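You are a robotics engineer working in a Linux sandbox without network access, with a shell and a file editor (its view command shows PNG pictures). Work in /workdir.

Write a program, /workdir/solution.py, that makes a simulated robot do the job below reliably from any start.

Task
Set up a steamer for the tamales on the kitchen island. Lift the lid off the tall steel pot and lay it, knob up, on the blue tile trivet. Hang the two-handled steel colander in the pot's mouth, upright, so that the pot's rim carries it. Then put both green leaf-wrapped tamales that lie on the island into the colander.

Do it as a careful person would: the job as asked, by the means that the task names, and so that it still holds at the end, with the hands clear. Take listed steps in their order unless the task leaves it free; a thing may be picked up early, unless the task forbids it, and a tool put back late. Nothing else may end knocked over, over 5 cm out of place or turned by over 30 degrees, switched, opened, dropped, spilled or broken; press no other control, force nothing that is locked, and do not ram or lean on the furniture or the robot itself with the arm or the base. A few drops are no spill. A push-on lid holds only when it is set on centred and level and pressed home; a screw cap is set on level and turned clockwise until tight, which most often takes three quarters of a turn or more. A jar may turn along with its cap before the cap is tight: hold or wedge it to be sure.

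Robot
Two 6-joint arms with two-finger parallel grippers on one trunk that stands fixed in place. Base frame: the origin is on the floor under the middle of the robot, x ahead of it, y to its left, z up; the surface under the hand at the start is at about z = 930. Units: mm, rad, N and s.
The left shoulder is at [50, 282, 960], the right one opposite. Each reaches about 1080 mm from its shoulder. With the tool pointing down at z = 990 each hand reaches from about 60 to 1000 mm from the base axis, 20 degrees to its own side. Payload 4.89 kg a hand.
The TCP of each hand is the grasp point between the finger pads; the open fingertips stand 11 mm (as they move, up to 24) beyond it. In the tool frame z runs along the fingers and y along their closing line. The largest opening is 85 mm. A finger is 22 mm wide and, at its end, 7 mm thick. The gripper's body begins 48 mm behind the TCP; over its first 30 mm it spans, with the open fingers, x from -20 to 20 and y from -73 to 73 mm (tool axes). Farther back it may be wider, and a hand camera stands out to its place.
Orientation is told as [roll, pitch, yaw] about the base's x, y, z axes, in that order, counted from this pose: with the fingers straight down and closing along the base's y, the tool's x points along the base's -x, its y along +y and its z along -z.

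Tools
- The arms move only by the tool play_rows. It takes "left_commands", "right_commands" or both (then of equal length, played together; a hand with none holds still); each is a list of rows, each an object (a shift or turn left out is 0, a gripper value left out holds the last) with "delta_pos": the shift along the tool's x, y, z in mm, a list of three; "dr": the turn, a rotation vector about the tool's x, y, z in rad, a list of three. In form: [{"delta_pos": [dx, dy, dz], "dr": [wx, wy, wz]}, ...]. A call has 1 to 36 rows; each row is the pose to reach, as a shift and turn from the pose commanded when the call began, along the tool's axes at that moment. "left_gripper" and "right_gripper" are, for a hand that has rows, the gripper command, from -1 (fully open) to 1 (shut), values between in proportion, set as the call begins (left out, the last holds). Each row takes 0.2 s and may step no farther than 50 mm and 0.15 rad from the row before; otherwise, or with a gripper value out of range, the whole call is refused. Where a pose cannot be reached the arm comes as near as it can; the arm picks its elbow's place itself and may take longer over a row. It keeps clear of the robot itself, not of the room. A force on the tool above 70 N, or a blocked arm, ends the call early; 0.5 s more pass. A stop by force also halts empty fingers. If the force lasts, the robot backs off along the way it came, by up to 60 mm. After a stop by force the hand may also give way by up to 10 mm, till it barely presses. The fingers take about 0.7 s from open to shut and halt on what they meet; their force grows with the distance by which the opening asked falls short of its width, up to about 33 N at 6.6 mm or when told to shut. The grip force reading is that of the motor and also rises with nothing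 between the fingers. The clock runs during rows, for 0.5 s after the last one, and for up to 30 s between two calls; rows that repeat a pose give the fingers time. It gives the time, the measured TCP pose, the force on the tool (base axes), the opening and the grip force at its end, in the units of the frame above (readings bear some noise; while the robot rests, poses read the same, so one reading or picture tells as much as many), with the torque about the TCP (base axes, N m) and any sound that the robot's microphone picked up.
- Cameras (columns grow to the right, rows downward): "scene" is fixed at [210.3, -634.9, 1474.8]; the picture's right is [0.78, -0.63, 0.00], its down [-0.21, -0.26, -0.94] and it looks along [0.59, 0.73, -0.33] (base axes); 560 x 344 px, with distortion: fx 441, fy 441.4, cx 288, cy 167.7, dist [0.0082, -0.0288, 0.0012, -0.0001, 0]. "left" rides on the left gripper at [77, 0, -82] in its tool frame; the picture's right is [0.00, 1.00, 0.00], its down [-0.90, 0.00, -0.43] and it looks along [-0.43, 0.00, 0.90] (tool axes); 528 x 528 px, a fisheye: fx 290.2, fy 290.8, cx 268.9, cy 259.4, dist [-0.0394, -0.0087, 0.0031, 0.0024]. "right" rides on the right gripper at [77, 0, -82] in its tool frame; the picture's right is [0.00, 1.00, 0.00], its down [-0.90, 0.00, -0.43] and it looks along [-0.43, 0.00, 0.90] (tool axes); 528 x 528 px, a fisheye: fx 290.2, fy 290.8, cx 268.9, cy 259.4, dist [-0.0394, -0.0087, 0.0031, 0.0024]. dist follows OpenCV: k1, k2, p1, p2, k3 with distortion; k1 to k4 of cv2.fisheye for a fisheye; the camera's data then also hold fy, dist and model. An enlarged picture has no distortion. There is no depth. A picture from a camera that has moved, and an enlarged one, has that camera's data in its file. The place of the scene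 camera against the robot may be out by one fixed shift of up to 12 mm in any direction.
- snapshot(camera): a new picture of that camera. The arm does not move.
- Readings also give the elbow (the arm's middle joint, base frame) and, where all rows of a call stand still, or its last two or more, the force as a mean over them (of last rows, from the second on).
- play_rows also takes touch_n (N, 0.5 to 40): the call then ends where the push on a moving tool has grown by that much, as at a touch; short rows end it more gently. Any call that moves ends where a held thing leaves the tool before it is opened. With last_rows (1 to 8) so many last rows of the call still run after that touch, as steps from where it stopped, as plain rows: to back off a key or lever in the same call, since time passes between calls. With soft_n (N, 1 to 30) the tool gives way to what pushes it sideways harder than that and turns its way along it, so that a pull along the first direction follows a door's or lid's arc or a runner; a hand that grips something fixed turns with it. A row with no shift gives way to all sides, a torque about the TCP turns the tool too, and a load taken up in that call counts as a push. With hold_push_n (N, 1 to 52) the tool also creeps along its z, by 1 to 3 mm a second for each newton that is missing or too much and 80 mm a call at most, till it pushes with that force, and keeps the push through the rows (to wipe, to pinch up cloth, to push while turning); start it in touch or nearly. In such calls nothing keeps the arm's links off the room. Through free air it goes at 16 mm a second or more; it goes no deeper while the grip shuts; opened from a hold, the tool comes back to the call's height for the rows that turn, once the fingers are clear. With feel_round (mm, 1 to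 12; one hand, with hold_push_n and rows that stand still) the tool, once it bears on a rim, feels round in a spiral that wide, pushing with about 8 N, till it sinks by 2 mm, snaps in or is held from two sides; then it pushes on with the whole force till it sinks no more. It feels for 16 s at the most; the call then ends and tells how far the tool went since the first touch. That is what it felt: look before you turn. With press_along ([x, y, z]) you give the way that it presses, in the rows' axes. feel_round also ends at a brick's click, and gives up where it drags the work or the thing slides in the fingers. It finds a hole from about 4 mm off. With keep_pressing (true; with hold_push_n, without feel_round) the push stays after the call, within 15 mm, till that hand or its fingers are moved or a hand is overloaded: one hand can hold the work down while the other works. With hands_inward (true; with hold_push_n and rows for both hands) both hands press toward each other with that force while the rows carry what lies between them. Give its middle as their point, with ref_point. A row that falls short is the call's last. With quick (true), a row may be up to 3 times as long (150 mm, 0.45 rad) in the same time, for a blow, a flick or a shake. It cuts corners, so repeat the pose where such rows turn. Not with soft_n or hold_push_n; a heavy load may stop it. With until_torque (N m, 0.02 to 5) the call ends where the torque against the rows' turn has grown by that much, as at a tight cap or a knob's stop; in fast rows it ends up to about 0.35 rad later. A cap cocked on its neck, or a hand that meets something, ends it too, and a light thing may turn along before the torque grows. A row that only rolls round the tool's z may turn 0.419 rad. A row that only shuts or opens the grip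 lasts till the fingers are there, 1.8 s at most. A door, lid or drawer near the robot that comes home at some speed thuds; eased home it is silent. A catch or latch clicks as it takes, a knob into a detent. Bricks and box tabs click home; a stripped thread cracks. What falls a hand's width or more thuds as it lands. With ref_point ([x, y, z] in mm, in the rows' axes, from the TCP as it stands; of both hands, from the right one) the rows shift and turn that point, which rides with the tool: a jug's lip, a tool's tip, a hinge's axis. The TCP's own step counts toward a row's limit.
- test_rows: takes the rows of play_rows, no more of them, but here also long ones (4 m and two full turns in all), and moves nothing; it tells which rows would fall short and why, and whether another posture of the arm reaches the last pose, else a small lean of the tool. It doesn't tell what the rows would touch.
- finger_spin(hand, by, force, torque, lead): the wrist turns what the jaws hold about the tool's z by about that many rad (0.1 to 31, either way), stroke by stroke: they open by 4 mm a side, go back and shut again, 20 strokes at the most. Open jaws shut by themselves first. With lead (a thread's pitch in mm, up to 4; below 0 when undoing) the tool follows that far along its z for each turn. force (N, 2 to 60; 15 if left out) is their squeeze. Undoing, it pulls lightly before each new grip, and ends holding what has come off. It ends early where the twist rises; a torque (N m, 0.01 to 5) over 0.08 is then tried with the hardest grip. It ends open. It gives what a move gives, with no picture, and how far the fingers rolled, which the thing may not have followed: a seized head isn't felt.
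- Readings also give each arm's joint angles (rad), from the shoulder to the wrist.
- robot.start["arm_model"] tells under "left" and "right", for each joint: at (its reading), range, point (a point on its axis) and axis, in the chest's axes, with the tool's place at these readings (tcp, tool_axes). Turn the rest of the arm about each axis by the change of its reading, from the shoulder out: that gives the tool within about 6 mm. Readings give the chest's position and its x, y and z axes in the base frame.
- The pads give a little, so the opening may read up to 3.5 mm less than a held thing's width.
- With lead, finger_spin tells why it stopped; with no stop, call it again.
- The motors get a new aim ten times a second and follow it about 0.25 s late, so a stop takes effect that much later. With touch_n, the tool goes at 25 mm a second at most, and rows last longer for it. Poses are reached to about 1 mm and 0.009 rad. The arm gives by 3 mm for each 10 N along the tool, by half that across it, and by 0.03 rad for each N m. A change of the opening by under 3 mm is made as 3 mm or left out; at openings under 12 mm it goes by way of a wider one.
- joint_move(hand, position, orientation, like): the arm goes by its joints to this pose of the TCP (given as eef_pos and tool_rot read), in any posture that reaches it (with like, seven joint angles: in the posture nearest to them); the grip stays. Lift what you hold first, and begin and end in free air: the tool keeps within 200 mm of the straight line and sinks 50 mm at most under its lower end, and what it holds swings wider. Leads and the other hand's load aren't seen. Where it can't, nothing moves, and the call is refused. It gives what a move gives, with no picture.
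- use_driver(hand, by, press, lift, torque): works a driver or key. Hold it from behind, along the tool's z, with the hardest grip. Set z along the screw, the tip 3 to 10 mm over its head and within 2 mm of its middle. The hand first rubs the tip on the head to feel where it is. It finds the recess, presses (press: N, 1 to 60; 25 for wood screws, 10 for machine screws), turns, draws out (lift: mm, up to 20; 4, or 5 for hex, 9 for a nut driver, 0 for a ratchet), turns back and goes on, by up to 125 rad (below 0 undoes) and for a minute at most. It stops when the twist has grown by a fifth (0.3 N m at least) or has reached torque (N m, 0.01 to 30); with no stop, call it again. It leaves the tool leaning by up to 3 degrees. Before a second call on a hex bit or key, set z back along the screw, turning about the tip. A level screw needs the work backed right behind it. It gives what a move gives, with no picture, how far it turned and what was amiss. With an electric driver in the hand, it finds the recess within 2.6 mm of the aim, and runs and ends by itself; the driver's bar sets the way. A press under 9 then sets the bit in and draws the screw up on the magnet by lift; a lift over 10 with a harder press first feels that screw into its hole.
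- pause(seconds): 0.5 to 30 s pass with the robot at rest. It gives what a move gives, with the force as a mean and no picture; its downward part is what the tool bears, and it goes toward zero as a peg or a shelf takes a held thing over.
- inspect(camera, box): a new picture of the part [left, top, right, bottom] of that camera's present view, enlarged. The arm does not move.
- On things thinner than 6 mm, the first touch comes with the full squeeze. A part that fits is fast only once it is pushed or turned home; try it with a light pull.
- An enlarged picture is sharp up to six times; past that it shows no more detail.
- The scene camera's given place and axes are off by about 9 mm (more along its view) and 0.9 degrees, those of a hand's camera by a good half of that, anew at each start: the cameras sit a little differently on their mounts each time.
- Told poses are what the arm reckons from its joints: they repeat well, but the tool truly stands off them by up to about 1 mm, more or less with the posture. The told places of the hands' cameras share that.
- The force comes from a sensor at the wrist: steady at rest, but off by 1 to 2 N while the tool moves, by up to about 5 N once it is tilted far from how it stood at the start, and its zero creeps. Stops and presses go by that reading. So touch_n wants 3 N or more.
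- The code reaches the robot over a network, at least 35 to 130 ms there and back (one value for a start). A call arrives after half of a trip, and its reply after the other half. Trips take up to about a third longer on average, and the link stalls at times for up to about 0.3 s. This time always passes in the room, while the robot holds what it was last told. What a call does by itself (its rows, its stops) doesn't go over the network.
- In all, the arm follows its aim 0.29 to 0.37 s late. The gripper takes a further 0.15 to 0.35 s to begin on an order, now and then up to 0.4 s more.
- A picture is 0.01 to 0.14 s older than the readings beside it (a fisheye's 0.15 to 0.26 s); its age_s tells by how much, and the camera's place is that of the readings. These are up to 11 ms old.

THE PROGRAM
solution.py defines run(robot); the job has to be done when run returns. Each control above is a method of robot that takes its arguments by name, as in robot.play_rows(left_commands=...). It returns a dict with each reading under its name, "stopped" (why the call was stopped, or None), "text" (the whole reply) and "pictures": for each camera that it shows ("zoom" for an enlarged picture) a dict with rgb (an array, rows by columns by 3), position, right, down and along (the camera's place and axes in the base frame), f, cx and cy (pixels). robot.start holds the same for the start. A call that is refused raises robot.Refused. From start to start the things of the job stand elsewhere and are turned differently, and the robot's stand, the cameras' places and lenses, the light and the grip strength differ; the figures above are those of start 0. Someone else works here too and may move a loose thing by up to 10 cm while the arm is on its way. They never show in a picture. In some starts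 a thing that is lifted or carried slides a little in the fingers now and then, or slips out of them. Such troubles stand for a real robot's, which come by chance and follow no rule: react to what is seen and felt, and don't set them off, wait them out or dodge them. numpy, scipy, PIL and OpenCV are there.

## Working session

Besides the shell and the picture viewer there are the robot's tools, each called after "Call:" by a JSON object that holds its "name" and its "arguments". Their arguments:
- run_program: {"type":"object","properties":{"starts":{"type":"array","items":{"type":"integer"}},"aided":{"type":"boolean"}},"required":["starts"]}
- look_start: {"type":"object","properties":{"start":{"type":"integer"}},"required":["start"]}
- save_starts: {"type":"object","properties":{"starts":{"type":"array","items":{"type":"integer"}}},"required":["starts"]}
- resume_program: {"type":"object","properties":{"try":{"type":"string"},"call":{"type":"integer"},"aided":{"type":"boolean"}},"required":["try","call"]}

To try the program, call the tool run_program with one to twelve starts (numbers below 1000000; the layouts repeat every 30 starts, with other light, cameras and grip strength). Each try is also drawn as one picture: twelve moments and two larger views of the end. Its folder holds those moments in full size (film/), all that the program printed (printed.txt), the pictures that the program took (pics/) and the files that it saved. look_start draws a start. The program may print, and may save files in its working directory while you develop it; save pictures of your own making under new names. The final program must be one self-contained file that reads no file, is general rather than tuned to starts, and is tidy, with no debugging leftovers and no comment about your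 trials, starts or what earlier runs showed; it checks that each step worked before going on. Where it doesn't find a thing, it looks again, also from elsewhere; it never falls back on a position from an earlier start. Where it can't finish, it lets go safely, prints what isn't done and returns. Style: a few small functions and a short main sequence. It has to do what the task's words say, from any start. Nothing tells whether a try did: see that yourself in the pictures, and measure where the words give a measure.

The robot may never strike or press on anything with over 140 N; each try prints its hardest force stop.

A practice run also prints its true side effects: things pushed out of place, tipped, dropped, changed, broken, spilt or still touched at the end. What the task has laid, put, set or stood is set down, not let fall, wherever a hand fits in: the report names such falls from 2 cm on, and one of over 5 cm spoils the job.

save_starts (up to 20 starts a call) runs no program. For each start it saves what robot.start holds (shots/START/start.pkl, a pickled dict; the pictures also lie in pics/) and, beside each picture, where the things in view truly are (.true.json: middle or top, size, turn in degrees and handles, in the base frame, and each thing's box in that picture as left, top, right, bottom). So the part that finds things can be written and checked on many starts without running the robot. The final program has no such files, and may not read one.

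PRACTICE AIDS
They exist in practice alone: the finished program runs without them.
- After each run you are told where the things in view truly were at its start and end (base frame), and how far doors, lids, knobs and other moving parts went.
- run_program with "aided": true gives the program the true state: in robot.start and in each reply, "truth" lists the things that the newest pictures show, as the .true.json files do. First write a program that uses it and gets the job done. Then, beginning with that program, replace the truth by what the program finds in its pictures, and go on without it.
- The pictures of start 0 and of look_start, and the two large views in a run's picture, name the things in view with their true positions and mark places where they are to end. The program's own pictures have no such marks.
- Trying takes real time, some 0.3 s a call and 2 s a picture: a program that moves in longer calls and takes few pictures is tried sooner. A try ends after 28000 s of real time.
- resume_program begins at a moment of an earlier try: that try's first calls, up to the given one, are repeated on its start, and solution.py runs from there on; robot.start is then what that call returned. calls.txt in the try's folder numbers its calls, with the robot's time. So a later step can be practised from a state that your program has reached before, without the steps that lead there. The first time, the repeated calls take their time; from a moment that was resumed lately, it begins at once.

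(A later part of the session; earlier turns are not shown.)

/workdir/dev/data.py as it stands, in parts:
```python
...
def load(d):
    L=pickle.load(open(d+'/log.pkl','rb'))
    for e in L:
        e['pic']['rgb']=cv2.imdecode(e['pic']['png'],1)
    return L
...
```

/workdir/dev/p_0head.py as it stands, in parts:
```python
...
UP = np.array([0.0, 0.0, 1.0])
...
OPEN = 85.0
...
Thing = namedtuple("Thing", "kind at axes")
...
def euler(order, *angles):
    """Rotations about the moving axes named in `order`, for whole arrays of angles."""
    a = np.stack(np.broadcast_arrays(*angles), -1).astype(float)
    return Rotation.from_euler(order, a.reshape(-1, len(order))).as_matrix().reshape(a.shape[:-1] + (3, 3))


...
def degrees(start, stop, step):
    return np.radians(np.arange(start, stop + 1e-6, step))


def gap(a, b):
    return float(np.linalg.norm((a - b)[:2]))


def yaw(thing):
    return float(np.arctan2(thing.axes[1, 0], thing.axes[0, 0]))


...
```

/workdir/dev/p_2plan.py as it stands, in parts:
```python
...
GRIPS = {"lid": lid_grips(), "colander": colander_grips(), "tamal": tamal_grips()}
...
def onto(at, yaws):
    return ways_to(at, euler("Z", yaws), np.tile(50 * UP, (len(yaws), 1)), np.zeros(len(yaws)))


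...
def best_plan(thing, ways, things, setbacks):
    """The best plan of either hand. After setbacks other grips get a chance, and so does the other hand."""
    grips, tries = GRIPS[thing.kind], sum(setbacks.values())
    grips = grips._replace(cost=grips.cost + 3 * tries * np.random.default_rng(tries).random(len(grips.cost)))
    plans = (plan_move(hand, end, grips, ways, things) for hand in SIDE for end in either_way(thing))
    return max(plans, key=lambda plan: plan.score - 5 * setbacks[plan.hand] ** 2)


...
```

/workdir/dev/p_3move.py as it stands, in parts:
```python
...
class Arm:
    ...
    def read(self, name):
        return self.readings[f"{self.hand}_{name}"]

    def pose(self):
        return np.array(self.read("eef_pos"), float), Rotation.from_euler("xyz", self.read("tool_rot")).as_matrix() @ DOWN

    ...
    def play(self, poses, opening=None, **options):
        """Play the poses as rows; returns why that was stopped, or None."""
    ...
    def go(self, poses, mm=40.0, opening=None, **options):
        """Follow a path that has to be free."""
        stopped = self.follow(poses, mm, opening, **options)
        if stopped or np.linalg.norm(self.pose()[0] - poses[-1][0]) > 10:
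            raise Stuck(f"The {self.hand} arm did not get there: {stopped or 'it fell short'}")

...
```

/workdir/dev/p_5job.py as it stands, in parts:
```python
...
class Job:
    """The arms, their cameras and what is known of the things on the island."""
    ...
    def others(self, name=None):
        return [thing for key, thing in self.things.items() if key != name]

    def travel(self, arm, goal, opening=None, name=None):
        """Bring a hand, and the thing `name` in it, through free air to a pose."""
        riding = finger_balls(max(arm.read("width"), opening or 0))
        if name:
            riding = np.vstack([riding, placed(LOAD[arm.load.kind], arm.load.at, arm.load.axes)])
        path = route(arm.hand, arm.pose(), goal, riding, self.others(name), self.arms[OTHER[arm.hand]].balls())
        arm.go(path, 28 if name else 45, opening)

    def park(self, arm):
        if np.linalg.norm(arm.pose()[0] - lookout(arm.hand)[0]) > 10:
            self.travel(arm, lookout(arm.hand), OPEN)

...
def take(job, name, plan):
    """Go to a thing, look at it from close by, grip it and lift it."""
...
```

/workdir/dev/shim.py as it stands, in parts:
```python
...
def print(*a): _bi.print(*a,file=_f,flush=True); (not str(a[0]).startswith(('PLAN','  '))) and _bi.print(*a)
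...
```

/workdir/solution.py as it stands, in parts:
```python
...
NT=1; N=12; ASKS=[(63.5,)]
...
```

```bash
cd /workdir && cat dev/p_4see.py; cat dev/shim.py; cat dev/mk_many.sh
```

```text
# ---------------------------------------------------------------- pictures

EDGE = 0.06
ISLAND = np.stack(grid(np.arange(360, 1130, 8.0), np.arange(-440, 620, 8.0), TABLE), -1)


class View:
    """A hand camera's picture. `error` says how the camera truly sits: a shift and a turn in its own axes."""

    def __init__(self, picture, error):
        self.picture = picture
        axes = np.c_[picture["right"], picture["down"], picture["along"]]
        self.at = picture["position"] + axes @ error[:3]
        self.axes = axes @ Rotation.from_rotvec(error[3:]).as_matrix()
        self.lens = np.array([[picture["f"], 0, picture["cx"]], [0, picture["fy"], picture["cy"]], [0, 0, 1]])

    def pixels(self, points):
        x, y, z = ((points.reshape(-1, 3) - self.at) @ self.axes).T.astype(np.float32)
        off = np.sqrt(x * x + y * y) + 1e-6
        angle = np.minimum(np.arctan2(off, z), 1.6)
        scale = angle * np.polyval(np.r_[self.picture["dist"][::-1], 1].astype(np.float32), angle ** 2) / off
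        (fx, _, cx), (_, fy, cy), _ = self.lens.astype(np.float32)
        return np.stack([cx + fx * scale * x, cy + fy * scale * y], -1).reshape(points.shape[:-1] + (2,))

    def on_table(self, pixels):
        rays = cv2.fisheye.undistortPoints(pixels[:, None].astype(float), self.lens, self.picture["dist"])[:, 0]
        rays = np.c_[rays, np.ones(len(rays))] @ self.axes.T
        return self.at + rays * (TABLE - self.at[2]) / rays[:, 2:]


def read_off(sheet, pixels):
    flat = cv2.remap(sheet, pixels.reshape(len(pixels), -1, 2), None, cv2.INTER_LINEAR)
    return flat.reshape(pixels.shape[:-1] + sheet.shape[2:])


def same_grain(views):
    """The pixels at which two views show the same spots of the island's top."""
    x, y = np.meshgrid(np.arange(380, 1100, 1.5), np.arange(-400, 700, 1.5))
    top = np.dstack([x, y, np.full(x.shape, TABLE)])
    greys = [np.log(read_off(view.picture["rgb"].mean(-1, np.float32), view.pixels(top)) + 10) for view in views]
    a, b = (np.clip(cv2.GaussianBlur(grey, None, 1.5) - cv2.GaussianBlur(grey, None, 8), -0.2, 0.2) for grey in greys)
    spots = []
    for row, col in zip(*grid(*(np.arange(40, n - 40, 24) for n in x.shape))):
        match = cv2.matchTemplate(b[row - 40:row + 41, col - 40:col + 41], a[row - 20:row + 21, col - 20:col + 21],
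                                  cv2.TM_CCOEFF_NORMED)
        _, peak, _, (u, v) = cv2.minMaxLoc(match)
        if 0.6 < peak < 1 and 0 < min(u, v) and max(u, v) < 40:
            spots.append((top[row, col], top[row + v - 20, col + u - 20]))
    return [view.pixels(np.reshape(spots, (-1, 2, 3))[:, k]) for k, view in enumerate(views)]


def calibrate(pictures):
    """How a hand's camera truly sits: the error with which its pictures from several poses agree best."""
    usual = np.repeat([3.0, 0.005], 3)
    pairs = [(pair, same_grain([View(picture, np.zeros(6)) for picture in pair])) for pair in combinations(pictures, 2)]

    def misfit(error):
        gaps = [View(a, usual * error).on_table(u) - View(b, usual * error).on_table(v)
                for (a, b), (u, v) in pairs if len(u) > 20]
        return np.concatenate([error] + gaps, axis=None)

    return usual * least_squares(misfit, least_squares(misfit, np.zeros(6), loss="soft_l1").x, loss="cauchy").x


class Sight(View):
    """A view with maps of its edges and colours, and of where the robot's balls leave the room in the clear."""

    def __init__(self, picture, error, balls):
        super().__init__(picture, error)
        self.clear = np.zeros(picture["rgb"].shape[:2], np.float32)
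        cv2.circle(self.clear, (round(picture["cx"]), round(picture["cy"])), round(1.04 * picture["f"]), 1, -1)
        for ball, (u, v) in zip(balls, self.pixels(balls[:, :3])):
            ray = ball[:3] - self.at
            if ray @ self.axes[:, 2] > ball[3]:
                size = 1.15 * picture["f"] * np.arcsin(ball[3] / np.linalg.norm(ray))
                cv2.circle(self.clear, (round(u), round(v)), round(size), 0, -1)
        light = np.log(cv2.GaussianBlur(picture["rgb"].astype(np.float32), None, 0.7) + 8)
        slope = (cv2.Sobel(light, -1, 1, 0) + 1j * cv2.Sobel(light, -1, 0, 1)) / 8
        edge = (slope ** 2).mean(-1) / ((np.abs(slope) ** 2).mean(-1) + EDGE ** 2)
        top = self.pixels(ISLAND[None])
        r, g, b = np.moveaxis(light - np.median(read_off(light, top)[read_off(self.clear, top) > 0.5], 0), -1, 0)
        bright = np.maximum(g + 2 * (g - b) - 1.05, 1.5 * (light[..., 1] - np.log(185)))
        yellow = np.clip(5 * bright, 0, 1) * np.clip(10 * (g - b - 0.1), 0, 1)
        self.maps = {"edge": np.dstack([edge.real, edge.imag]), "yellow": yellow,
                     "green": np.clip(5 * np.minimum(g - b + 1.7 * (g - r) - 0.12, 2 * (g - b)), 0, 1) * (1 - yellow),
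                     "blue": np.clip(6 * (b - r - 0.34), 0, 1)}

    def past(self, things):
        """The same sight without the parts that these things fill."""
        sight = copy(self)
        sight.clear = self.clear.copy()
        for thing in things:
            shell = np.concatenate([ring(radius, z) for radius, z in SECTIONS[thing.kind] if radius < 125])
            cv2.fillConvexPoly(sight.clear, cv2.convexHull(self.pixels(thing.at + shell @ thing.axes.T).astype(np.int32)), 0)
        return sight

    def blurred(self, name, pixels):
        """A map, blurred; what is hidden shows no edge and may have any colour."""
        sheet = self.maps[name].copy()
        sheet[self.clear == 0] = 0 if name == "edge" else 0.3
        return cv2.GaussianBlur(sheet, None, pixels)


# ---------------------------------------------------------------- finding things

def ring(radius, z, n=40):
    return radius * heading(np.linspace(0, 2 * np.pi, n + 1)) + z * UP


def handles(root, bar, half, z):
    corners = np.array([(root, -half, z), (bar - 3, -half, z), (bar, -half / 2, z), (bar, half / 2, z),
                        (bar - 3, half, z), (root, half, z)])
    one = np.transpose([np.interp(np.linspace(0, 5, 11), range(6), v) for v in corners.T])
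    return one, one * [-1, 1, 1]


def strokes(*lines):
    """Both ends of each short piece of some lines."""
    return np.concatenate([np.stack([line[:-1], line[1:]], 1) for line in lines])


def patch(x, y):
    """Pairs of points, inside and outside of a rectangle's sides."""
    steps = list(zip(*grid(np.linspace(-0.8, 0.8, 5), [1.5, 6.0, 16.0], [-1, 1])))
    return np.array([[(a * x, s * (y - d), 0), (a * x, s * (y + d), 0)] for a, d, s in steps]
                    + [[(s * (x - d), a * y, 0), (s * (x + d), a * y, 0)] for a, d, s in steps])


# The map in which a thing shows, its outline, and the least likeness at which it counts as seen.
LOOKS = {"pot": ("edge", strokes(ring(103, -5), ring(107, 0)), 0.3),
         "lid": ("edge", strokes(ring(110.5, -42.5, 64), ring(18, 0, 28)), 0.3),
         "colander": ("edge", strokes(ring(112, -5.5), ring(119, -1), ring(58, -105, 20), *handles(122, 147, 31, -4)), 0.3),
         "tamal": ("green", patch(64, 35), 0.35),
         "trivet": ("blue", patch(85, 85), 0.35),
         "block": ("yellow", patch(52, 33), 0.25)}


def likeness(sights, kind, at, axes, blur=0.7):
    """How well each sight shows a thing's edges or colour at each of these poses, from 0 to about 1."""
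    name, pairs, _ = LOOKS[kind]
    points = at[:, None, None] + (pairs.reshape(-1, 3) @ np.swapaxes(axes, -1, -2)).reshape(-1, len(pairs), 2, 3)
    scores = []
    for sight in sights:
        sheet = sight.blurred(name, blur * sight.lens[0, 0] / np.linalg.norm(at.mean(0) - sight.at))
        pixels = sight.pixels(points)
        if name == "edge":
            u, v = np.moveaxis(pixels[:, :, 1] - pixels[:, :, 0], -1, 0)
            edge = read_off(sheet, (pixels[:, :, 1] + pixels[:, :, 0]) / 2)
            scores.append(((edge[..., 0] * (v * v - u * u) - edge[..., 1] * 2 * u * v) / (u * u + v * v + 1e-6)).mean(-1))
        else:
            scores.append(-np.diff(read_off(sheet, pixels)).mean((-1, -2)))
    return np.array(scores)


def evidence(sights, thing):
    """How surely a thing is at its pose: its likeness over the parts that are in the clear."""
    points = (thing.at + LOOKS[thing.kind][1] @ thing.axes.T)[None]
    clear = np.array([read_off(sight.clear, sight.pixels(points)).mean() for sight in sights])
    scores = likeness(sights, thing.kind, thing.at[None], thing.axes[None])[:, 0]
    return scores.sum() / max(clear.sum(), 0.6)


def is_seen(sights, thing, expected=False):
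    """Whether the pictures show a thing; less will do where it is expected."""
    return evidence(sights, thing) > LOOKS[thing.kind][2] * (0.65 if expected else 1)


def fit(sights, thing, shift, turn):
    """A thing's pose, refined by a narrowing search from a doubt in each of its shifts and turns."""
    chance, doubt = np.random.default_rng(0), np.r_[shift * np.ones(3), turn * np.ones(3)]
    mean, spread = np.zeros(6), np.eye(6)
    for blur in np.geomspace(1 + 0.4 * doubt[0], 0.7, 12):
        tries = chance.multivariate_normal(mean, spread, 300)
        turns = Rotation.from_rotvec(tries[:, 3:] * doubt[3:]).as_matrix()
        scores = likeness(sights, thing.kind, thing.at + tries[:, :3] * doubt[:3], turns @ thing.axes, blur).sum(0)
        best = tries[np.argsort(0.002 * dot(tries, tries) - scores)[:30]]
        mean, spread = best.mean(0), 1.1 * np.cov(best.T) + 0.15 * spread
    return Thing(thing.kind, thing.at + mean[:3] * doubt[:3], Rotation.from_rotvec(mean[3:] * doubt[3:]).as_matrix() @ thing.axes)


def best_yaw(sights, thing):
    axes = thing.axes @ euler("Z", degrees(-90, 87, 3))
    return thing._replace(axes=axes[likeness(sights, thing.kind, np.tile(thing.at, (len(axes), 1)), axes, 2.0).sum(0).argmax()])


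def find(sights, kind, z, near=None):
    """All level things of a kind at a height, the surest first; on the whole island, or near a place."""
    name = LOOKS[kind][0]
    places = ISLAND + (z - TABLE) * UP
    if near is not None:
        places = places[np.hypot(*(places - near)[:, :2].T) < 130]
    if name != "edge":
        places = places[np.max([read_off(s.maps[name] * s.clear, s.pixels(places[None]))[0] for s in sights], 0) > 0.4]
    if not len(places):
        return []
    yaws = euler("Z", [0.0] if name == "edge" else degrees(0, 165, 15))
    scores = np.array([likeness(sights, kind, places, axes[None], 4.0).sum(0) for axes in yaws])
    found, least = [], 0.4 * scores.max()
    while scores.max() > least and len(found) < 3:
        k, n = np.unravel_index(scores.argmax(), scores.shape)
        thing = fit(sights, Thing(kind, places[n], yaws[k]), [6, 6, 0], [0, 0, 0.12])
        found.append(fit(sights, best_yaw(sights, thing), [2, 2, 0], [0, 0, 0.04]))
        scores[:, np.linalg.norm(places - places[n], axis=-1) < 70] = 0
    found = [thing for thing in found if is_seen(sights, thing, near is not None)]
    found.sort(key=lambda thing: -evidence(sights, thing))
    return [thing for k, thing in enumerate(found) if all(gap(thing.at, surer.at) > 65 for surer in found[:k])]




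# ---- development shim
import pickle as _pk, time as _tm, builtins as _bi
_f=open('trace.txt','w')
def print(*a): _bi.print(*a,file=_f,flush=True); (not str(a[0]).startswith(('PLAN','  '))) and _bi.print(*a)
class _Spy:
    def __init__(s,robot):
        s.r=robot; s.start=robot.start; s.Refused=robot.Refused; s.last_truth=robot.start.get('truth',[]); s.tag='start'; s.log=[]; s.calls=[]; s.n=0; s.note(robot.start,'start',{})
    def note(s,r,name,kw):
        T=r.get('truth')
        if T is not None: s.last_truth=T
        if 'clock' in r: s.now={k:v for k,v in r.items() if k not in('pictures','truth','text','arm_model')}
        s.calls.append(dict(n=s.n,name=name,hand='left' if 'left_commands' in kw else 'right' if 'right_commands' in kw else None,kw={k:v for k,v in kw.items() if 'commands' not in k},truth=T,now=s.now,stopped=r.get('stopped'),fresh='clock' in r))
        if r.get('stopped'): print(f'    [{s.n}] stop',r['stopped'][:90])
        for cam,p in r['pictures'].items():
            q={k:v for k,v in p.items() if k!='rgb'}; q['png']=cv2.imencode('.png',p['rgb'])[1]
            s.log.append(dict(n=s.n,tag=s.tag,cam=cam,pic=q,truth=T,now=s.now))
    def __getattr__(s,name):
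        def call(**kw):
            s.n+=1
            r=getattr(s.r,name)(**kw); s.note(r,name,kw); return r
        return call
def _tagged(f,tag):
    def g(*a,**k):
        SPY.tag=tag(*a); return f(*a,**k)
    return g
survey=_tagged(survey,lambda *a:'survey'); get_bearings=_tagged(get_bearings,lambda *a:'cal')
look_closely=_tagged(look_closely,lambda *a:('close ' if a[4]>20 else 'at ')+a[3].kind); look_at_load=_tagged(look_at_load,lambda *a:'load '+a[1].load.kind)
def _err(t):
    k={'stock pot':('pot',86),'stock pot lid':('lid',21),'colander':('colander',62.5),'tile trivet':('trivet',4),'leaf-wrapped tamal':('tamal',0),'block of cheese':('block',0)}
    C=[np.array(x['centre'])+k[x['name']][1]*t.axes[:,2] for x in _recent() if k.get(x['name'],(0,))[0]==t.kind]
    return f"{t.kind}{np.round(t.at).astype(int).tolist()} t{np.degrees(tilt(t)):.0f} "+(f"e{np.round(min((t.at-c for c in C),key=np.linalg.norm)).astype(int).tolist()}" if C else '')
def _recent(): return [t for c in SPY.calls[-4:] for t in c['truth'] or []][::-1]
def _after(f,show):
    def g(*a,**k):
        r=f(*a,**k); print(f'  [{SPY.n}]',show(r,*a)); return r
    return g
recognise=_after(recognise,lambda r,job,S:f'SURVEY {bool(r)} in={job.laid_in} '+' | '.join(_err(t)+f' {evidence(S,t):.2f}' for t in job.things.values()))
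look_closely=_after(look_closely,lambda r,*a:'CLOSE '+_err(r))
look_at_load=_after(look_at_load,lambda r,job,arm,t:'LOAD '+_err(arm.carried())+(' -> '+_err(job.things[t]) if t else ''))
best_plan=_after(best_plan,lambda r,*a:f'PLAN {r.thing.kind} {r.hand} {r.score:.1f} {r.put and r.put[-2][0].round()}')
sees_tamal_inside=_after(_tagged(sees_tamal_inside,lambda *a:'inside'),lambda r,*a:f'INSIDE {r}')
calibrate=_after(calibrate,lambda r,*a:f'CAL {r[:3].round(1)} {np.degrees(r[3:]).round(2)}')
_run=run
def run(robot):
    global SPY
    SPY=spy=_Spy(robot); t0=_tm.process_time()
    try: _run(spy)
    finally:
        _pk.dump(spy.log,open('log.pkl','wb')); _pk.dump(spy.calls,open('calls.pkl','wb')); print('  cpu',round(_tm.process_time()-t0))
cd /workdir/dev; (cat p_0head.py p_1arm.py p_2plan.py p_3move.py; sed -n '1,/def snap/p' p_5job.py | head -n -1; echo "$1"; cat many.py) > ../solution.py; python3 -m py_compile ../solution.py
```

```bash
cd /workdir; cat dev/many.py; ls runs | tail -30 | tr '\n' ' '; for d in runs/043*; do echo $d; cat $d/printed.txt | head -8; done
```

```text
def truth_things(T):
    W={}
    for n,t in enumerate(T):
        k={'stock pot':('pot',86),'stock pot lid':('lid',21),'colander':('colander',62.5),'tile trivet':('trivet',4),'leaf-wrapped tamal':('tamal',0),'block of cheese':('block',0)}.get(t['name'])
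        if k: W[k[0]+str(n)]=Thing(k[0],np.array(t['centre'],float)+k[1]*UP,euler('Z',np.radians(t.get('yaw',0))))
    return W
def run(robot):
    job=Job(robot); job.things=truth_things(robot.start['truth'])
    for arm in job.arms.values(): job.park(arm)
    T=robot.snapshot(camera='scene')['truth']; job.things=truth_things(T)
    rng=np.random.default_rng(1)
    for name in sorted((k for k in job.things if 'tamal' in k),key=lambda k:job.things[k].at[0])[:NT]:
        th=job.things[name]; G=GRIPS['tamal']; G=G._replace(cost=G.cost*5)
        plan=best_plan(th,onto(th.at,yaw(th)+np.array([0,np.pi])),job.others(name),Counter()) 
        if not plan.put: print('no plan'); continue
        arm=job.arms[plan.hand]
        try: job.travel(arm,plan.take[0],OPEN)
        except Stuck as e: print(e); continue
        now=min((t for t in truth_things(robot.snapshot(camera=plan.hand)['truth']).values() if t.kind=='tamal'),key=lambda t:gap(t.at,th.at))
        if gap(now.at,th.at)>5: print('moved'); job.park(arm); continue
        arm.play([arm.pose()],0.0); arm.play([arm.pose()]); out=[f"{plan.hand[0]} S{arm.read('finger_force'):.0f}"]
        for k in range(N):
            arm.play([arm.pose()],float(rng.uniform(10,60))); arm.play([arm.pose()],OPEN)
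            arm.go([plan.take[1]],25); bad=False
            for ask in ASKS[k%len(ASKS)]:
                s=arm.play([arm.pose()],ask); w0=arm.read('width'); arm.play([arm.pose()]); w,f=arm.read('width'),arm.read('finger_force')
                bad=bad or bool(s) or abs(w-w0)>1.5 or (f<3 and ask<66)
                out.append(f"{w:.1f}/{f:.0f}"+('!' if bad else ''))
            arm.play([arm.pose()],OPEN); arm.go([plan.take[0]],25)
            if bad: break
        print(' '.join(out)); job.park(arm)
025_start33 026_start33 027_start40 028_start40 029_start33 030_start33 031_start33 032_start33 033_start33 034_start33 035_start33 036_start33 037_start33 038_start33 039_start33 040_start33 041_start33 042_start33 043_start33 043_start34 043_start40 043_start43 043_start44 043_start47 043_start60 043_start61 043_start62 043_start63 043_start64 043_start65 runs/043_start33
l S31 63.7/0!
runs/043_start34
r S22 65.3/11 65.3/10 64.3/0!
runs/043_start40
r S36 65.7/10 65.7/9 65.7/10 66.0/10 65.7/8 65.7/9 65.7/9 65.7/11 65.7/9 65.7/10 65.7/9 65.7/9
runs/043_start43
l S34 66.0/8 65.6/9 66.0/7 66.0/7 65.6/9 65.6/9 65.6/9 65.6/9 65.6/9 65.6/10 65.6/9 65.6/9
runs/043_start44
r S24 65.2/10 65.2/10 65.2/10 63.6/1!
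runs/043_start47
l S32 66.0/7 66.0/7 65.6/9 65.6/9 66.0/7 65.6/9 65.6/9 66.0/8 66.0/8 65.6/8 65.6/9 65.6/9
runs/043_start60
r S13 66.9/8 66.6/8 66.9/8 66.6/7 66.6/8 66.6/8 66.6/7 66.6/7 66.6/8 66.6/8 66.6/8 66.6/8
runs/043_start61
r S27 65.7/8 65.7/8 65.7/9 65.7/8 65.7/9 65.7/8 65.7/8 65.7/8 65.2/9 65.7/8 65.7/7 65.7/8
runs/043_start62
r S21 66.0/7 66.0/6 66.0/7 66.0/7 66.0/7 66.0/6 66.0/7 66.0/7 66.0/6 66.0/6 66.0/7 66.0/6
runs/043_start63
l S22 65.5/11 63.9/1!
runs/043_start64
r S24 66.1/8 66.1/8 66.1/8 66.1/8 66.1/8 66.1/8 66.1/7 66.1/7 66.1/9 66.1/8 66.1/8 66.1/7
runs/043_start65
l S31 65.6/8 66.0/9 65.6/9 65.6/8 65.6/9 65.6/9 65.6/8 65.6/8 65.6/8 66.0/8 65.6/9 66.4/7
```

```bash
cd /workdir && cat dev/strength.py; cat dev/grips.py | head -30; python3 - <<'E'
import pickle,glob,re,numpy as np
rows=[]
for d in sorted(glob.glob('runs/0*_start*')):
    f=glob.glob(d+'/**/calls.pkl',recursive=True)
    if not f: continue
    n=int(d[5:8])
    if n not in (13,14,15,16,17,18,19,20,21,22): continue
    C=pickle.load(open(f[0],'rb'))
    out={}
    ask={'left':85,'right':85}
    for c in C:
        for h in ask:
            g=c['kw'].get(h+'_gripper')
            if g is not None: ask[h]=round((1-g)*42.5,1)
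            if not c['fresh']: continue
            w,F=c['now'][h+'_width'],c['now'][h+'_finger_force']
            k=None
            if ask[h]==0 and 30<w<42: k='lid'
            elif ask[h]==0 and 2<w<12: k='col'
            elif ask[h]==63.5 and w<69 and F>2: k='tam'
            if k: out.setdefault((k,h[0]),[]).append((w,F))
    print(d[5:], ' '.join(f"{k}{h}:{np.median([a for a,b in v]):.1f}/{np.median([b for a,b in v]):.1f}" for (k,h),v in out.items()))
E
```

```text
import pickle,sys,glob,os,numpy as np
for d in sorted(sum((glob.glob('runs/'+p) for p in sys.argv[1:]),[])):
    if not os.path.exists(d+'/calls.pkl'): continue
    C=pickle.load(open(d+'/calls.pkl','rb'))
    full=[];seqs=[]
    for h in ('left','right'):
        asked=85;out=None
        for c in C:
            g=c['kw'].get(h+'_gripper'); a=None if g is None else (1-g)*42.5
            if a is not None: asked=a
            if not c['fresh']: continue
            w,f=c['now'][h+'_width'],c['now'][h+'_finger_force']
            if asked<1 and 30<w<42 and c['name']=='pause': full.append(f'{h[0]}{f:.0f}@{w:.0f}')
            if a is not None and 55<a<68 and abs(a-62)>.01 and out is None: out=[h[0]]
            if out is not None:
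                if (a is not None and a>70) or len(out)>4: 
                    seqs.append(' '.join(out)); out=None; continue
                out.append((f'<{a:.1f}>' if a is not None else '')+f'{w:.1f}/{f:.1f}'+('!' if c['stopped'] and 'left the' in c['stopped'] else ''))
    print(d[5:],full[:1],' | '.join(seqs[:4]))
import pickle,sys,numpy as np
for d in sys.argv[1:]:
    C=pickle.load(open(d+'/calls.pkl','rb')); print('==',d)
    for h in ('left','right'):
        out=None
        for c in C:
            g=c['kw'].get(h+'_gripper'); a=None if g is None else (1-g)*42.5
            if a is not None and abs(a-63.5)<.1: out=[f'{h[0]}{c["n"]}']
            if out is not None and c['fresh']:
                if a is not None and a>70: print('  ',' '.join(out)); out=None; continue
                w,f=c['now'][h+'_width'],c['now'][h+'_finger_force']
                out.append((f'<{a:.0f}>' if a is not None else '')+f'{w:.1f}/{f:.0f}')
013_start0 lidl:36.8/32.7 coll:6.0/31.1 taml:65.6/9.1 tamr:65.6/9.9
013_start12 lidl:37.0/20.9 coll:6.3/20.4 taml:65.7/6.3
013_start2 lidl:36.9/28.7 coll:6.8/28.1 taml:64.4/4.0 tamr:67.3/14.3
013_start45 lidr:36.3/31.4 coll:6.8/31.2 tamr:65.1/8.2 taml:63.2/4.8
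013_start5 lidl:36.3/38.2 colr:5.5/37.8 taml:65.1/9.0 tamr:62.8/3.2
013_start7 lidl:36.3/29.7 coll:5.3/27.7 taml:65.7/7.7 tamr:66.0/7.7
019_start31 lidl:36.4/39.4 coll:7.3/38.9 tamr:67.2/13.8 taml:66.1/9.2
019_start33 lidl:36.5/42.8 coll:6.8/42.2
019_start34 lidl:36.5/40.8 coll:7.7/40.0 taml:65.3/10.3 tamr:65.6/9.8
019_start36 lidl:36.5/19.8 colr:4.8/17.8 tamr:65.9/6.8
019_start38 lidr:36.8/37.7 colr:7.0/37.2 tamr:65.5/9.2
019_start39 lidl:36.4/23.8 coll:5.8/23.2 taml:65.9/9.9 tamr:65.9/9.4
019_start40 lidl:36.3/43.7 coll:5.3/41.5 taml:65.7/10.1 tamr:68.0/26.3
019_start41 lidr:36.8/33.9 colr:6.8/32.8 tamr:65.2/8.0
019_start43 lidl:36.4/41.8 coll:6.1/41.1 taml:65.6/8.4
019_start44 lidl:36.4/39.9 coll:7.2/39.2 taml:66.8/16.7 tamr:65.2/6.2
019_start46 lidl:36.8/26.4 coll:8.0/25.8 taml:65.9/6.8 tamr:65.9/6.5
019_start47 lidl:36.9/40.8 coll:6.0/39.8 taml:65.6/8.1
```

```bash
cd /workdir && cat > dev/many.py <<'E'
import pickle, os
def truth_things(T):
    W={}
    for n,t in enumerate(T):
        k={'stock pot':('pot',86),'stock pot lid':('lid',21),'colander':('colander',62.5),'tile trivet':('trivet',4),'leaf-wrapped tamal':('tamal',0),'block of cheese':('block',0)}.get(t['name'])
        if k: W[k[0]+str(n)]=Thing(k[0],np.array(t['centre'],float)+k[1]*UP,euler('Z',np.radians(t.get('yaw',0))))
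    return W
def run(robot):
    job=Job(robot); job.things=truth_things(robot.start['truth']); LOG=[]
    for arm in job.arms.values(): job.park(arm)
    T=robot.snapshot(camera='scene')['truth']; job.things=truth_things(T)
    rng=np.random.default_rng(int.from_bytes(os.urandom(4),'little'))
    for name in sorted((k for k in job.things if 'tamal' in k),key=lambda k:job.things[k].at[0])[:NT]:
      for again in range(2):
        th=job.things[name]; G=GRIPS['tamal']; G=G._replace(cost=G.cost*5)
        plan=best_plan(th,onto(th.at,yaw(th)+np.array([0,np.pi])),job.others(name),Counter())
        if not plan.put: break
        arm=job.arms[plan.hand]
        try: job.travel(arm,plan.take[0],OPEN)
        except Stuck as e: break
        now=min((t for t in truth_things(arm.robot.pause(seconds=0.5)['truth']).values() if t.kind=='tamal'),key=lambda t:gap(t.at,th.at))
        if gap(now.at,th.at)>5: job.things[name]=now; job.park(arm); continue
        arm.play([arm.pose()],63.5); arm.play([arm.pose()]); free=(arm.read('width'),arm.read('finger_force'))
        arm.play([arm.pose()],OPEN)
        p,R=plan.take[1]; rel=th.axes.T@R
        geo=dict(lean=np.degrees(np.arccos(-R[2,2])),skew=np.degrees(np.arcsin(rel[0,1])),roll=np.degrees(np.arcsin(R[2,1])))
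        try:
          for k in range(N):
            v=VARY(rng,k); arm.go([(p+v.get('dz',0)*UP,R)],12); bad=False; seq=[]
            for ask in v['asks']:
                t0=arm.readings['clock']; s=arm.play([arm.pose()]*v.get('rows',1),ask); w0,f0,t1=arm.read('width'),arm.read('finger_force'),arm.readings['clock']
                arm.play([arm.pose()]); w,f=arm.read('width'),arm.read('finger_force')
                bad=bad or bool(s) or abs(w-w0)>1.5 or (f<2.5 and ask<66.2)
                seq.append(dict(ask=ask,w0=w0,f0=f0,w=w,f=f,dt=t1-t0,s=s,F=arm.read('wrist_force')))
            tr=min((t for t in arm.readings['truth'] if 'tamal' in t['name']),key=lambda t:gap(np.array(t['centre']),th.at),default=None)
            LOG.append(dict(name=name,hand=plan.hand,k=k,free=free,v=v,seq=seq,bad=bad,truth=tr,**geo))
            arm.play([arm.pose()],OPEN)
            if bad: break
          arm.go([plan.take[0]],25); job.park(arm)
        except Stuck as e: print(e); pickle.dump(LOG,open('many.pkl','wb')); return
        break
    pickle.dump(LOG,open('many.pkl','wb'))
E
bash dev/mk_many.sh "NT=2; N=14; VARY=lambda r,k: dict(asks=[round(float(r.uniform(63.5,66.5)),1)],dz=float(r.choice([0,6])))"
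```

```text
(no output)
```

Call:
{"name": "run_program", "arguments": {"starts": [33,34,44,63,40,43,47,60,61,62,64,65], "aided": true}}

```text
start 33: the program ran to its end; ended at 67 s after 27 calls; force stops 0; side effects: tamal broken; tamal broken; picture: runs/044_start33/film.png
truly, at the start (base frame, mm): stock pot lid middle [889.0, 80.0, 1123.0], turned 86.0 degrees; tile trivet middle [889.0, 361.0, 934.0], turned -23.0 degrees; colander middle [487.0, 78.0, 992.0], turned -70.0 degrees; stock pot middle [889.0, 80.0, 1016.0], turned 86.0 degrees; leaf-wrapped tamal middle [473.0, -198.0, 944.0], turned -166.0 degrees; leaf-wrapped tamal middle [808.0, -157.0, 944.0], turned -87.0 degrees
truly, at the end (base frame, mm): stock pot lid middle [889.0, 80.0, 1123.0], turned 86.0 degrees; tile trivet middle [889.0, 361.0, 934.0], turned -23.0 degrees; colander middle [487.0, 78.0, 992.0], turned -70.0 degrees; stock pot middle [889.0, 80.0, 1016.0], turned 86.0 degrees; leaf-wrapped tamal middle [474.0, -198.0, 944.0], turned -166.0 degrees; leaf-wrapped tamal middle [808.0, -156.0, 944.0], turned -87.0 degrees

start 34: the program ran to its end; ended at 56 s after 29 calls; force stops 0; side effects: tamal broken; picture: runs/044_start34/film.png
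truly, at the start (base frame, mm): stock pot lid middle [916.0, 86.0, 1123.0], turned 172.0 degrees; tile trivet middle [937.0, 350.0, 934.0], turned -111.0 degrees; colander middle [573.0, 45.0, 992.0], turned 176.0 degrees; stock pot middle [916.0, 86.0, 1016.0], turned 172.0 degrees; leaf-wrapped tamal middle [493.0, -282.0, 944.0], turned 56.0 degrees; leaf-wrapped tamal middle [936.0, -262.0, 944.0], turned 1.0 degrees
truly, at the end (base frame, mm): stock pot lid middle [916.0, 86.0, 1123.0], turned 172.0 degrees; tile trivet middle [937.0, 350.0, 934.0], turned -111.0 degrees; colander middle [573.0, 45.0, 992.0], turned 176.0 degrees; stock pot middle [916.0, 86.0, 1016.0], turned 172.0 degrees; leaf-wrapped tamal middle [493.0, -282.0, 944.0], turned 56.0 degrees; leaf-wrapped tamal middle [936.0, -262.0, 944.0], turned 1.0 degrees

start 44: the program ran to its end; ended at 52 s after 24 calls; force stops 0; side effects: none; picture: runs/044_start44/film.png
truly, at the start (base frame, mm): stock pot lid middle [906.0, 41.0, 1123.0], turned 175.0 degrees; tile trivet middle [827.0, 385.0, 934.0], turned 51.0 degrees; colander middle [511.0, 20.0, 992.0], turned 90.0 degrees; stock pot middle [906.0, 41.0, 1016.0], turned 175.0 degrees; leaf-wrapped tamal middle [646.0, -232.0, 944.0], turned 139.0 degrees; leaf-wrapped tamal middle [1018.0, -167.0, 944.0], turned -57.0 degrees
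truly, at the end (base frame, mm): stock pot lid middle [906.0, 41.0, 1123.0], turned 175.0 degrees; tile trivet middle [827.0, 385.0, 934.0], turned 51.0 degrees; colander middle [511.0, 20.0, 992.0], turned 90.0 degrees; stock pot middle [906.0, 41.0, 1016.0], turned 175.0 degrees; leaf-wrapped tamal middle [646.0, -233.0, 944.0], turned 139.0 degrees; leaf-wrapped tamal middle [1018.0, -167.0, 944.0], turned -57.0 degrees

start 63: the program ran to its end; ended at 74 s after 35 calls; force stops 0; side effects: tamal broken; picture: runs/044_start63/film.png
truly, at the start (base frame, mm): stock pot lid middle [889.0, 80.0, 1123.0], turned 86.0 degrees; tile trivet middle [889.0, 361.0, 934.0], turned -23.0 degrees; colander middle [487.0, 78.0, 992.0], turned -70.0 degrees; stock pot middle [889.0, 80.0, 1016.0], turned 86.0 degrees; leaf-wrapped tamal middle [473.0, -198.0, 944.0], turned -166.0 degrees; leaf-wrapped tamal middle [808.0, -157.0, 944.0], turned -87.0 degrees
truly, at the end (base frame, mm): stock pot lid middle [889.0, 80.0, 1123.0], turned 86.0 degrees; tile trivet middle [889.0, 361.0, 934.0], turned -23.0 degrees; colander middle [487.0, 78.0, 992.0], turned -70.0 degrees; stock pot middle [889.0, 80.0, 1016.0], turned 86.0 degrees; leaf-wrapped tamal middle [474.0, -199.0, 944.0], turned -166.0 degrees; leaf-wrapped tamal middle [808.0, -156.0, 944.0], turned -87.0 degrees

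start 40: the program ran to its end; ended at 197 s after 133 calls; force stops 0; side effects: none; picture: runs/044_start40/film.png
truly, at the start (base frame, mm): stock pot lid middle [921.0, 72.0, 1123.0], turned -94.0 degrees; tile trivet middle [810.0, 383.0, 934.0], turned -78.0 degrees; colander middle [518.0, -39.0, 992.0], turned 86.0 degrees; stock pot middle [921.0, 72.0, 1016.0], turned -94.0 degrees; leaf-wrapped tamal middle [525.0, -313.0, 944.0], turned 161.0 degrees; leaf-wrapped tamal middle [1022.0, -283.0, 944.0], turned 0.0 degrees; block of cheese middle [530.0, 243.0, 950.0]
truly, at the end (base frame, mm): stock pot lid middle [921.0, 72.0, 1123.0], turned -94.0 degrees; tile trivet middle [810.0, 383.0, 934.0], turned -78.0 degrees; colander middle [518.0, -39.0, 992.0], turned 86.0 degrees; stock pot middle [921.0, 72.0, 1016.0], turned -94.0 degrees; leaf-wrapped tamal middle [527.0, -314.0, 944.0], turned 161.0 degrees; leaf-wrapped tamal middle [1028.0, -286.0, 944.0], turned -7.0 degrees

start 43: the program ran to its end; ended at 111 s after 67 calls; force stops 0; side effects: tamal broken; picture: runs/044_start43/film.png
truly, at the start (base frame, mm): stock pot lid middle [850.0, 158.0, 1123.0], turned 178.0 degrees; tile trivet middle [837.0, 445.0, 934.0], turned 133.0 degrees; colander middle [513.0, 209.0, 992.0], turned 90.0 degrees; stock pot middle [850.0, 158.0, 1016.0], turned 178.0 degrees; leaf-wrapped tamal middle [552.0, -155.0, 944.0], turned 2.0 degrees; leaf-wrapped tamal middle [740.0, -188.0, 944.0], turned 12.0 degrees
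truly, at the end (base frame, mm): stock pot lid middle [850.0, 158.0, 1123.0], turned 178.0 degrees; tile trivet middle [837.0, 445.0, 934.0], turned 133.0 degrees; colander middle [513.0, 209.0, 992.0], turned 90.0 degrees; stock pot middle [850.0, 158.0, 1016.0], turned 178.0 degrees; leaf-wrapped tamal middle [553.0, -155.0, 944.0], turned 3.0 degrees; leaf-wrapped tamal middle [737.0, -189.0, 944.0], turned 12.0 degrees

start 47: the program ran to its end; ended at 167 s after 100 calls; force stops 0; side effects: none; picture: runs/044_start47/film.png
truly, at the start (base frame, mm): stock pot lid middle [957.0, 163.0, 1123.0], turned -166.0 degrees; tile trivet middle [845.0, 418.0, 934.0], turned 100.0 degrees; colander middle [501.0, 172.0, 992.0], turned 117.0 degrees; stock pot middle [957.0, 163.0, 1016.0], turned -166.0 degrees; leaf-wrapped tamal middle [553.0, -169.0, 944.0], turned -8.0 degrees; leaf-wrapped tamal middle [682.0, -273.0, 944.0], turned -81.0 degrees
truly, at the end (base frame, mm): stock pot lid middle [957.0, 163.0, 1123.0], turned -166.0 degrees; tile trivet middle [845.0, 418.0, 934.0], turned 100.0 degrees; colander middle [501.0, 172.0, 992.0], turned 117.0 degrees; stock pot middle [957.0, 163.0, 1016.0], turned -166.0 degrees; leaf-wrapped tamal middle [496.0, -242.0, 944.0], turned -10.0 degrees; leaf-wrapped tamal middle [682.0, -276.0, 944.0], turned -81.0 degrees

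start 60: the program ran to its end; ended at 183 s after 129 calls; force stops 0; side effects: none; picture: runs/044_start60/film.png
truly, at the start (base frame, mm): stock pot lid middle [935.0, 117.0, 1123.0], turned 151.0 degrees; tile trivet middle [959.0, 465.0, 934.0], turned -104.0 degrees; colander middle [567.0, 242.0, 992.0], turned -93.0 degrees; stock pot middle [935.0, 117.0, 1016.0], turned 151.0 degrees; leaf-wrapped tamal middle [688.0, -66.0, 944.0], turned -102.0 degrees; leaf-wrapped tamal middle [963.0, -205.0, 944.0], turned 55.0 degrees
truly, at the end (base frame, mm): stock pot lid middle [935.0, 117.0, 1123.0], turned 151.0 degrees; tile trivet middle [959.0, 465.0, 934.0], turned -104.0 degrees; colander middle [567.0, 242.0, 992.0], turned -93.0 degrees; stock pot middle [935.0, 117.0, 1016.0], turned 151.0 degrees; leaf-wrapped tamal middle [688.0, -64.0, 944.0], turned -102.0 degrees; leaf-wrapped tamal middle [965.0, -203.0, 944.0], turned 55.0 degrees

start 61: the program ran to its end; ended at 132 s after 75 calls; force stops 0; side effects: tamal broken; picture: runs/044_start61/film.png
truly, at the start (base frame, mm): stock pot lid middle [909.0, 67.0, 1123.0], turned -100.0 degrees; tile trivet middle [803.0, 373.0, 934.0], turned 147.0 degrees; colander middle [551.0, 80.0, 992.0], turned 84.0 degrees; stock pot middle [909.0, 67.0, 1016.0], turned -100.0 degrees; leaf-wrapped tamal middle [768.0, -266.0, 944.0], turned 102.0 degrees; leaf-wrapped tamal middle [1014.0, -179.0, 944.0], turned -174.0 degrees
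truly, at the end (base frame, mm): stock pot lid middle [909.0, 67.0, 1123.0], turned -100.0 degrees; tile trivet middle [803.0, 373.0, 934.0], turned 147.0 degrees; colander middle [551.0, 80.0, 992.0], turned 84.0 degrees; stock pot middle [909.0, 67.0, 1016.0], turned -100.0 degrees; leaf-wrapped tamal middle [768.0, -268.0, 944.0], turned 102.0 degrees; leaf-wrapped tamal middle [1021.0, -179.0, 944.0], turned 179.0 degrees

start 62: the program ran to its end; ended at 204 s after 132 calls; force stops 0; side effects: none; picture: runs/044_start62/film.png
truly, at the start (base frame, mm): stock pot lid middle [878.0, -12.0, 1123.0], turned 108.0 degrees; tile trivet middle [806.0, 311.0, 934.0], turned 115.0 degrees; colander middle [516.0, 24.0, 992.0], turned 13.0 degrees; stock pot middle [878.0, -12.0, 1016.0], turned 108.0 degrees; leaf-wrapped tamal middle [546.0, -298.0, 944.0], turned 100.0 degrees; leaf-wrapped tamal middle [788.0, -363.0, 944.0], turned -5.0 degrees
truly, at the end (base frame, mm): stock pot lid middle [878.0, -12.0, 1123.0], turned 108.0 degrees; tile trivet middle [806.0, 311.0, 934.0], turned 115.0 degrees; colander middle [516.0, 24.0, 992.0], turned 13.0 degrees; stock pot middle [878.0, -12.0, 1016.0], turned 108.0 degrees; leaf-wrapped tamal middle [626.0, -360.0, 944.0], turned 101.0 degrees; leaf-wrapped tamal middle [785.0, -364.0, 944.0], turned -5.0 degrees

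start 64: the program ran to its end; ended at 97 s after 72 calls; force stops 0; side effects: tamal is still touched; picture: runs/044_start64/film.png
truly, at the start (base frame, mm): stock pot lid middle [916.0, 86.0, 1123.0], turned 172.0 degrees; tile trivet middle [937.0, 350.0, 934.0], turned -111.0 degrees; colander middle [573.0, 45.0, 992.0], turned 176.0 degrees; stock pot middle [916.0, 86.0, 1016.0], turned 172.0 degrees; leaf-wrapped tamal middle [493.0, -282.0, 944.0], turned 56.0 degrees; leaf-wrapped tamal middle [936.0, -262.0, 944.0], turned 1.0 degrees
truly, at the end (base frame, mm): stock pot lid middle [916.0, 86.0, 1123.0], turned 172.0 degrees; tile trivet middle [937.0, 350.0, 934.0], turned -111.0 degrees; colander middle [573.0, 45.0, 992.0], turned 176.0 degrees; stock pot middle [916.0, 86.0, 1016.0], turned 172.0 degrees; leaf-wrapped tamal middle [495.0, -279.0, 944.0], turned 56.0 degrees; leaf-wrapped tamal middle [978.0, -303.0, 942.0], turned 1.0 degrees
The right arm did not get there: it fell short

start 65: the program ran to its end; ended at 182 s after 127 calls; force stops 0; side effects: none; picture: runs/044_start65/film.png
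truly, at the start (base frame, mm): stock pot lid middle [778.0, 0.0, 1123.0], turned -1.0 degrees; tile trivet middle [837.0, 351.0, 934.0], turned -122.0 degrees; colander middle [480.0, 20.0, 992.0], turned 90.0 degrees; stock pot middle [778.0, 0.0, 1016.0], turned -1.0 degrees; leaf-wrapped tamal middle [485.0, -302.0, 944.0], turned -72.0 degrees; leaf-wrapped tamal middle [710.0, -251.0, 944.0], turned -17.0 degrees; block of cheese middle [450.0, 320.0, 950.0]
truly, at the end (base frame, mm): stock pot lid middle [778.0, 0.0, 1123.0], turned -1.0 degrees; tile trivet middle [837.0, 351.0, 934.0], turned -122.0 degrees; colander middle [480.0, 20.0, 992.0], turned 90.0 degrees; stock pot middle [778.0, 0.0, 1016.0], turned -1.0 degrees; leaf-wrapped tamal middle [486.0, -304.0, 944.0], turned -72.0 degrees; leaf-wrapped tamal middle [713.0, -251.0, 944.0], turned -17.0 degrees
```

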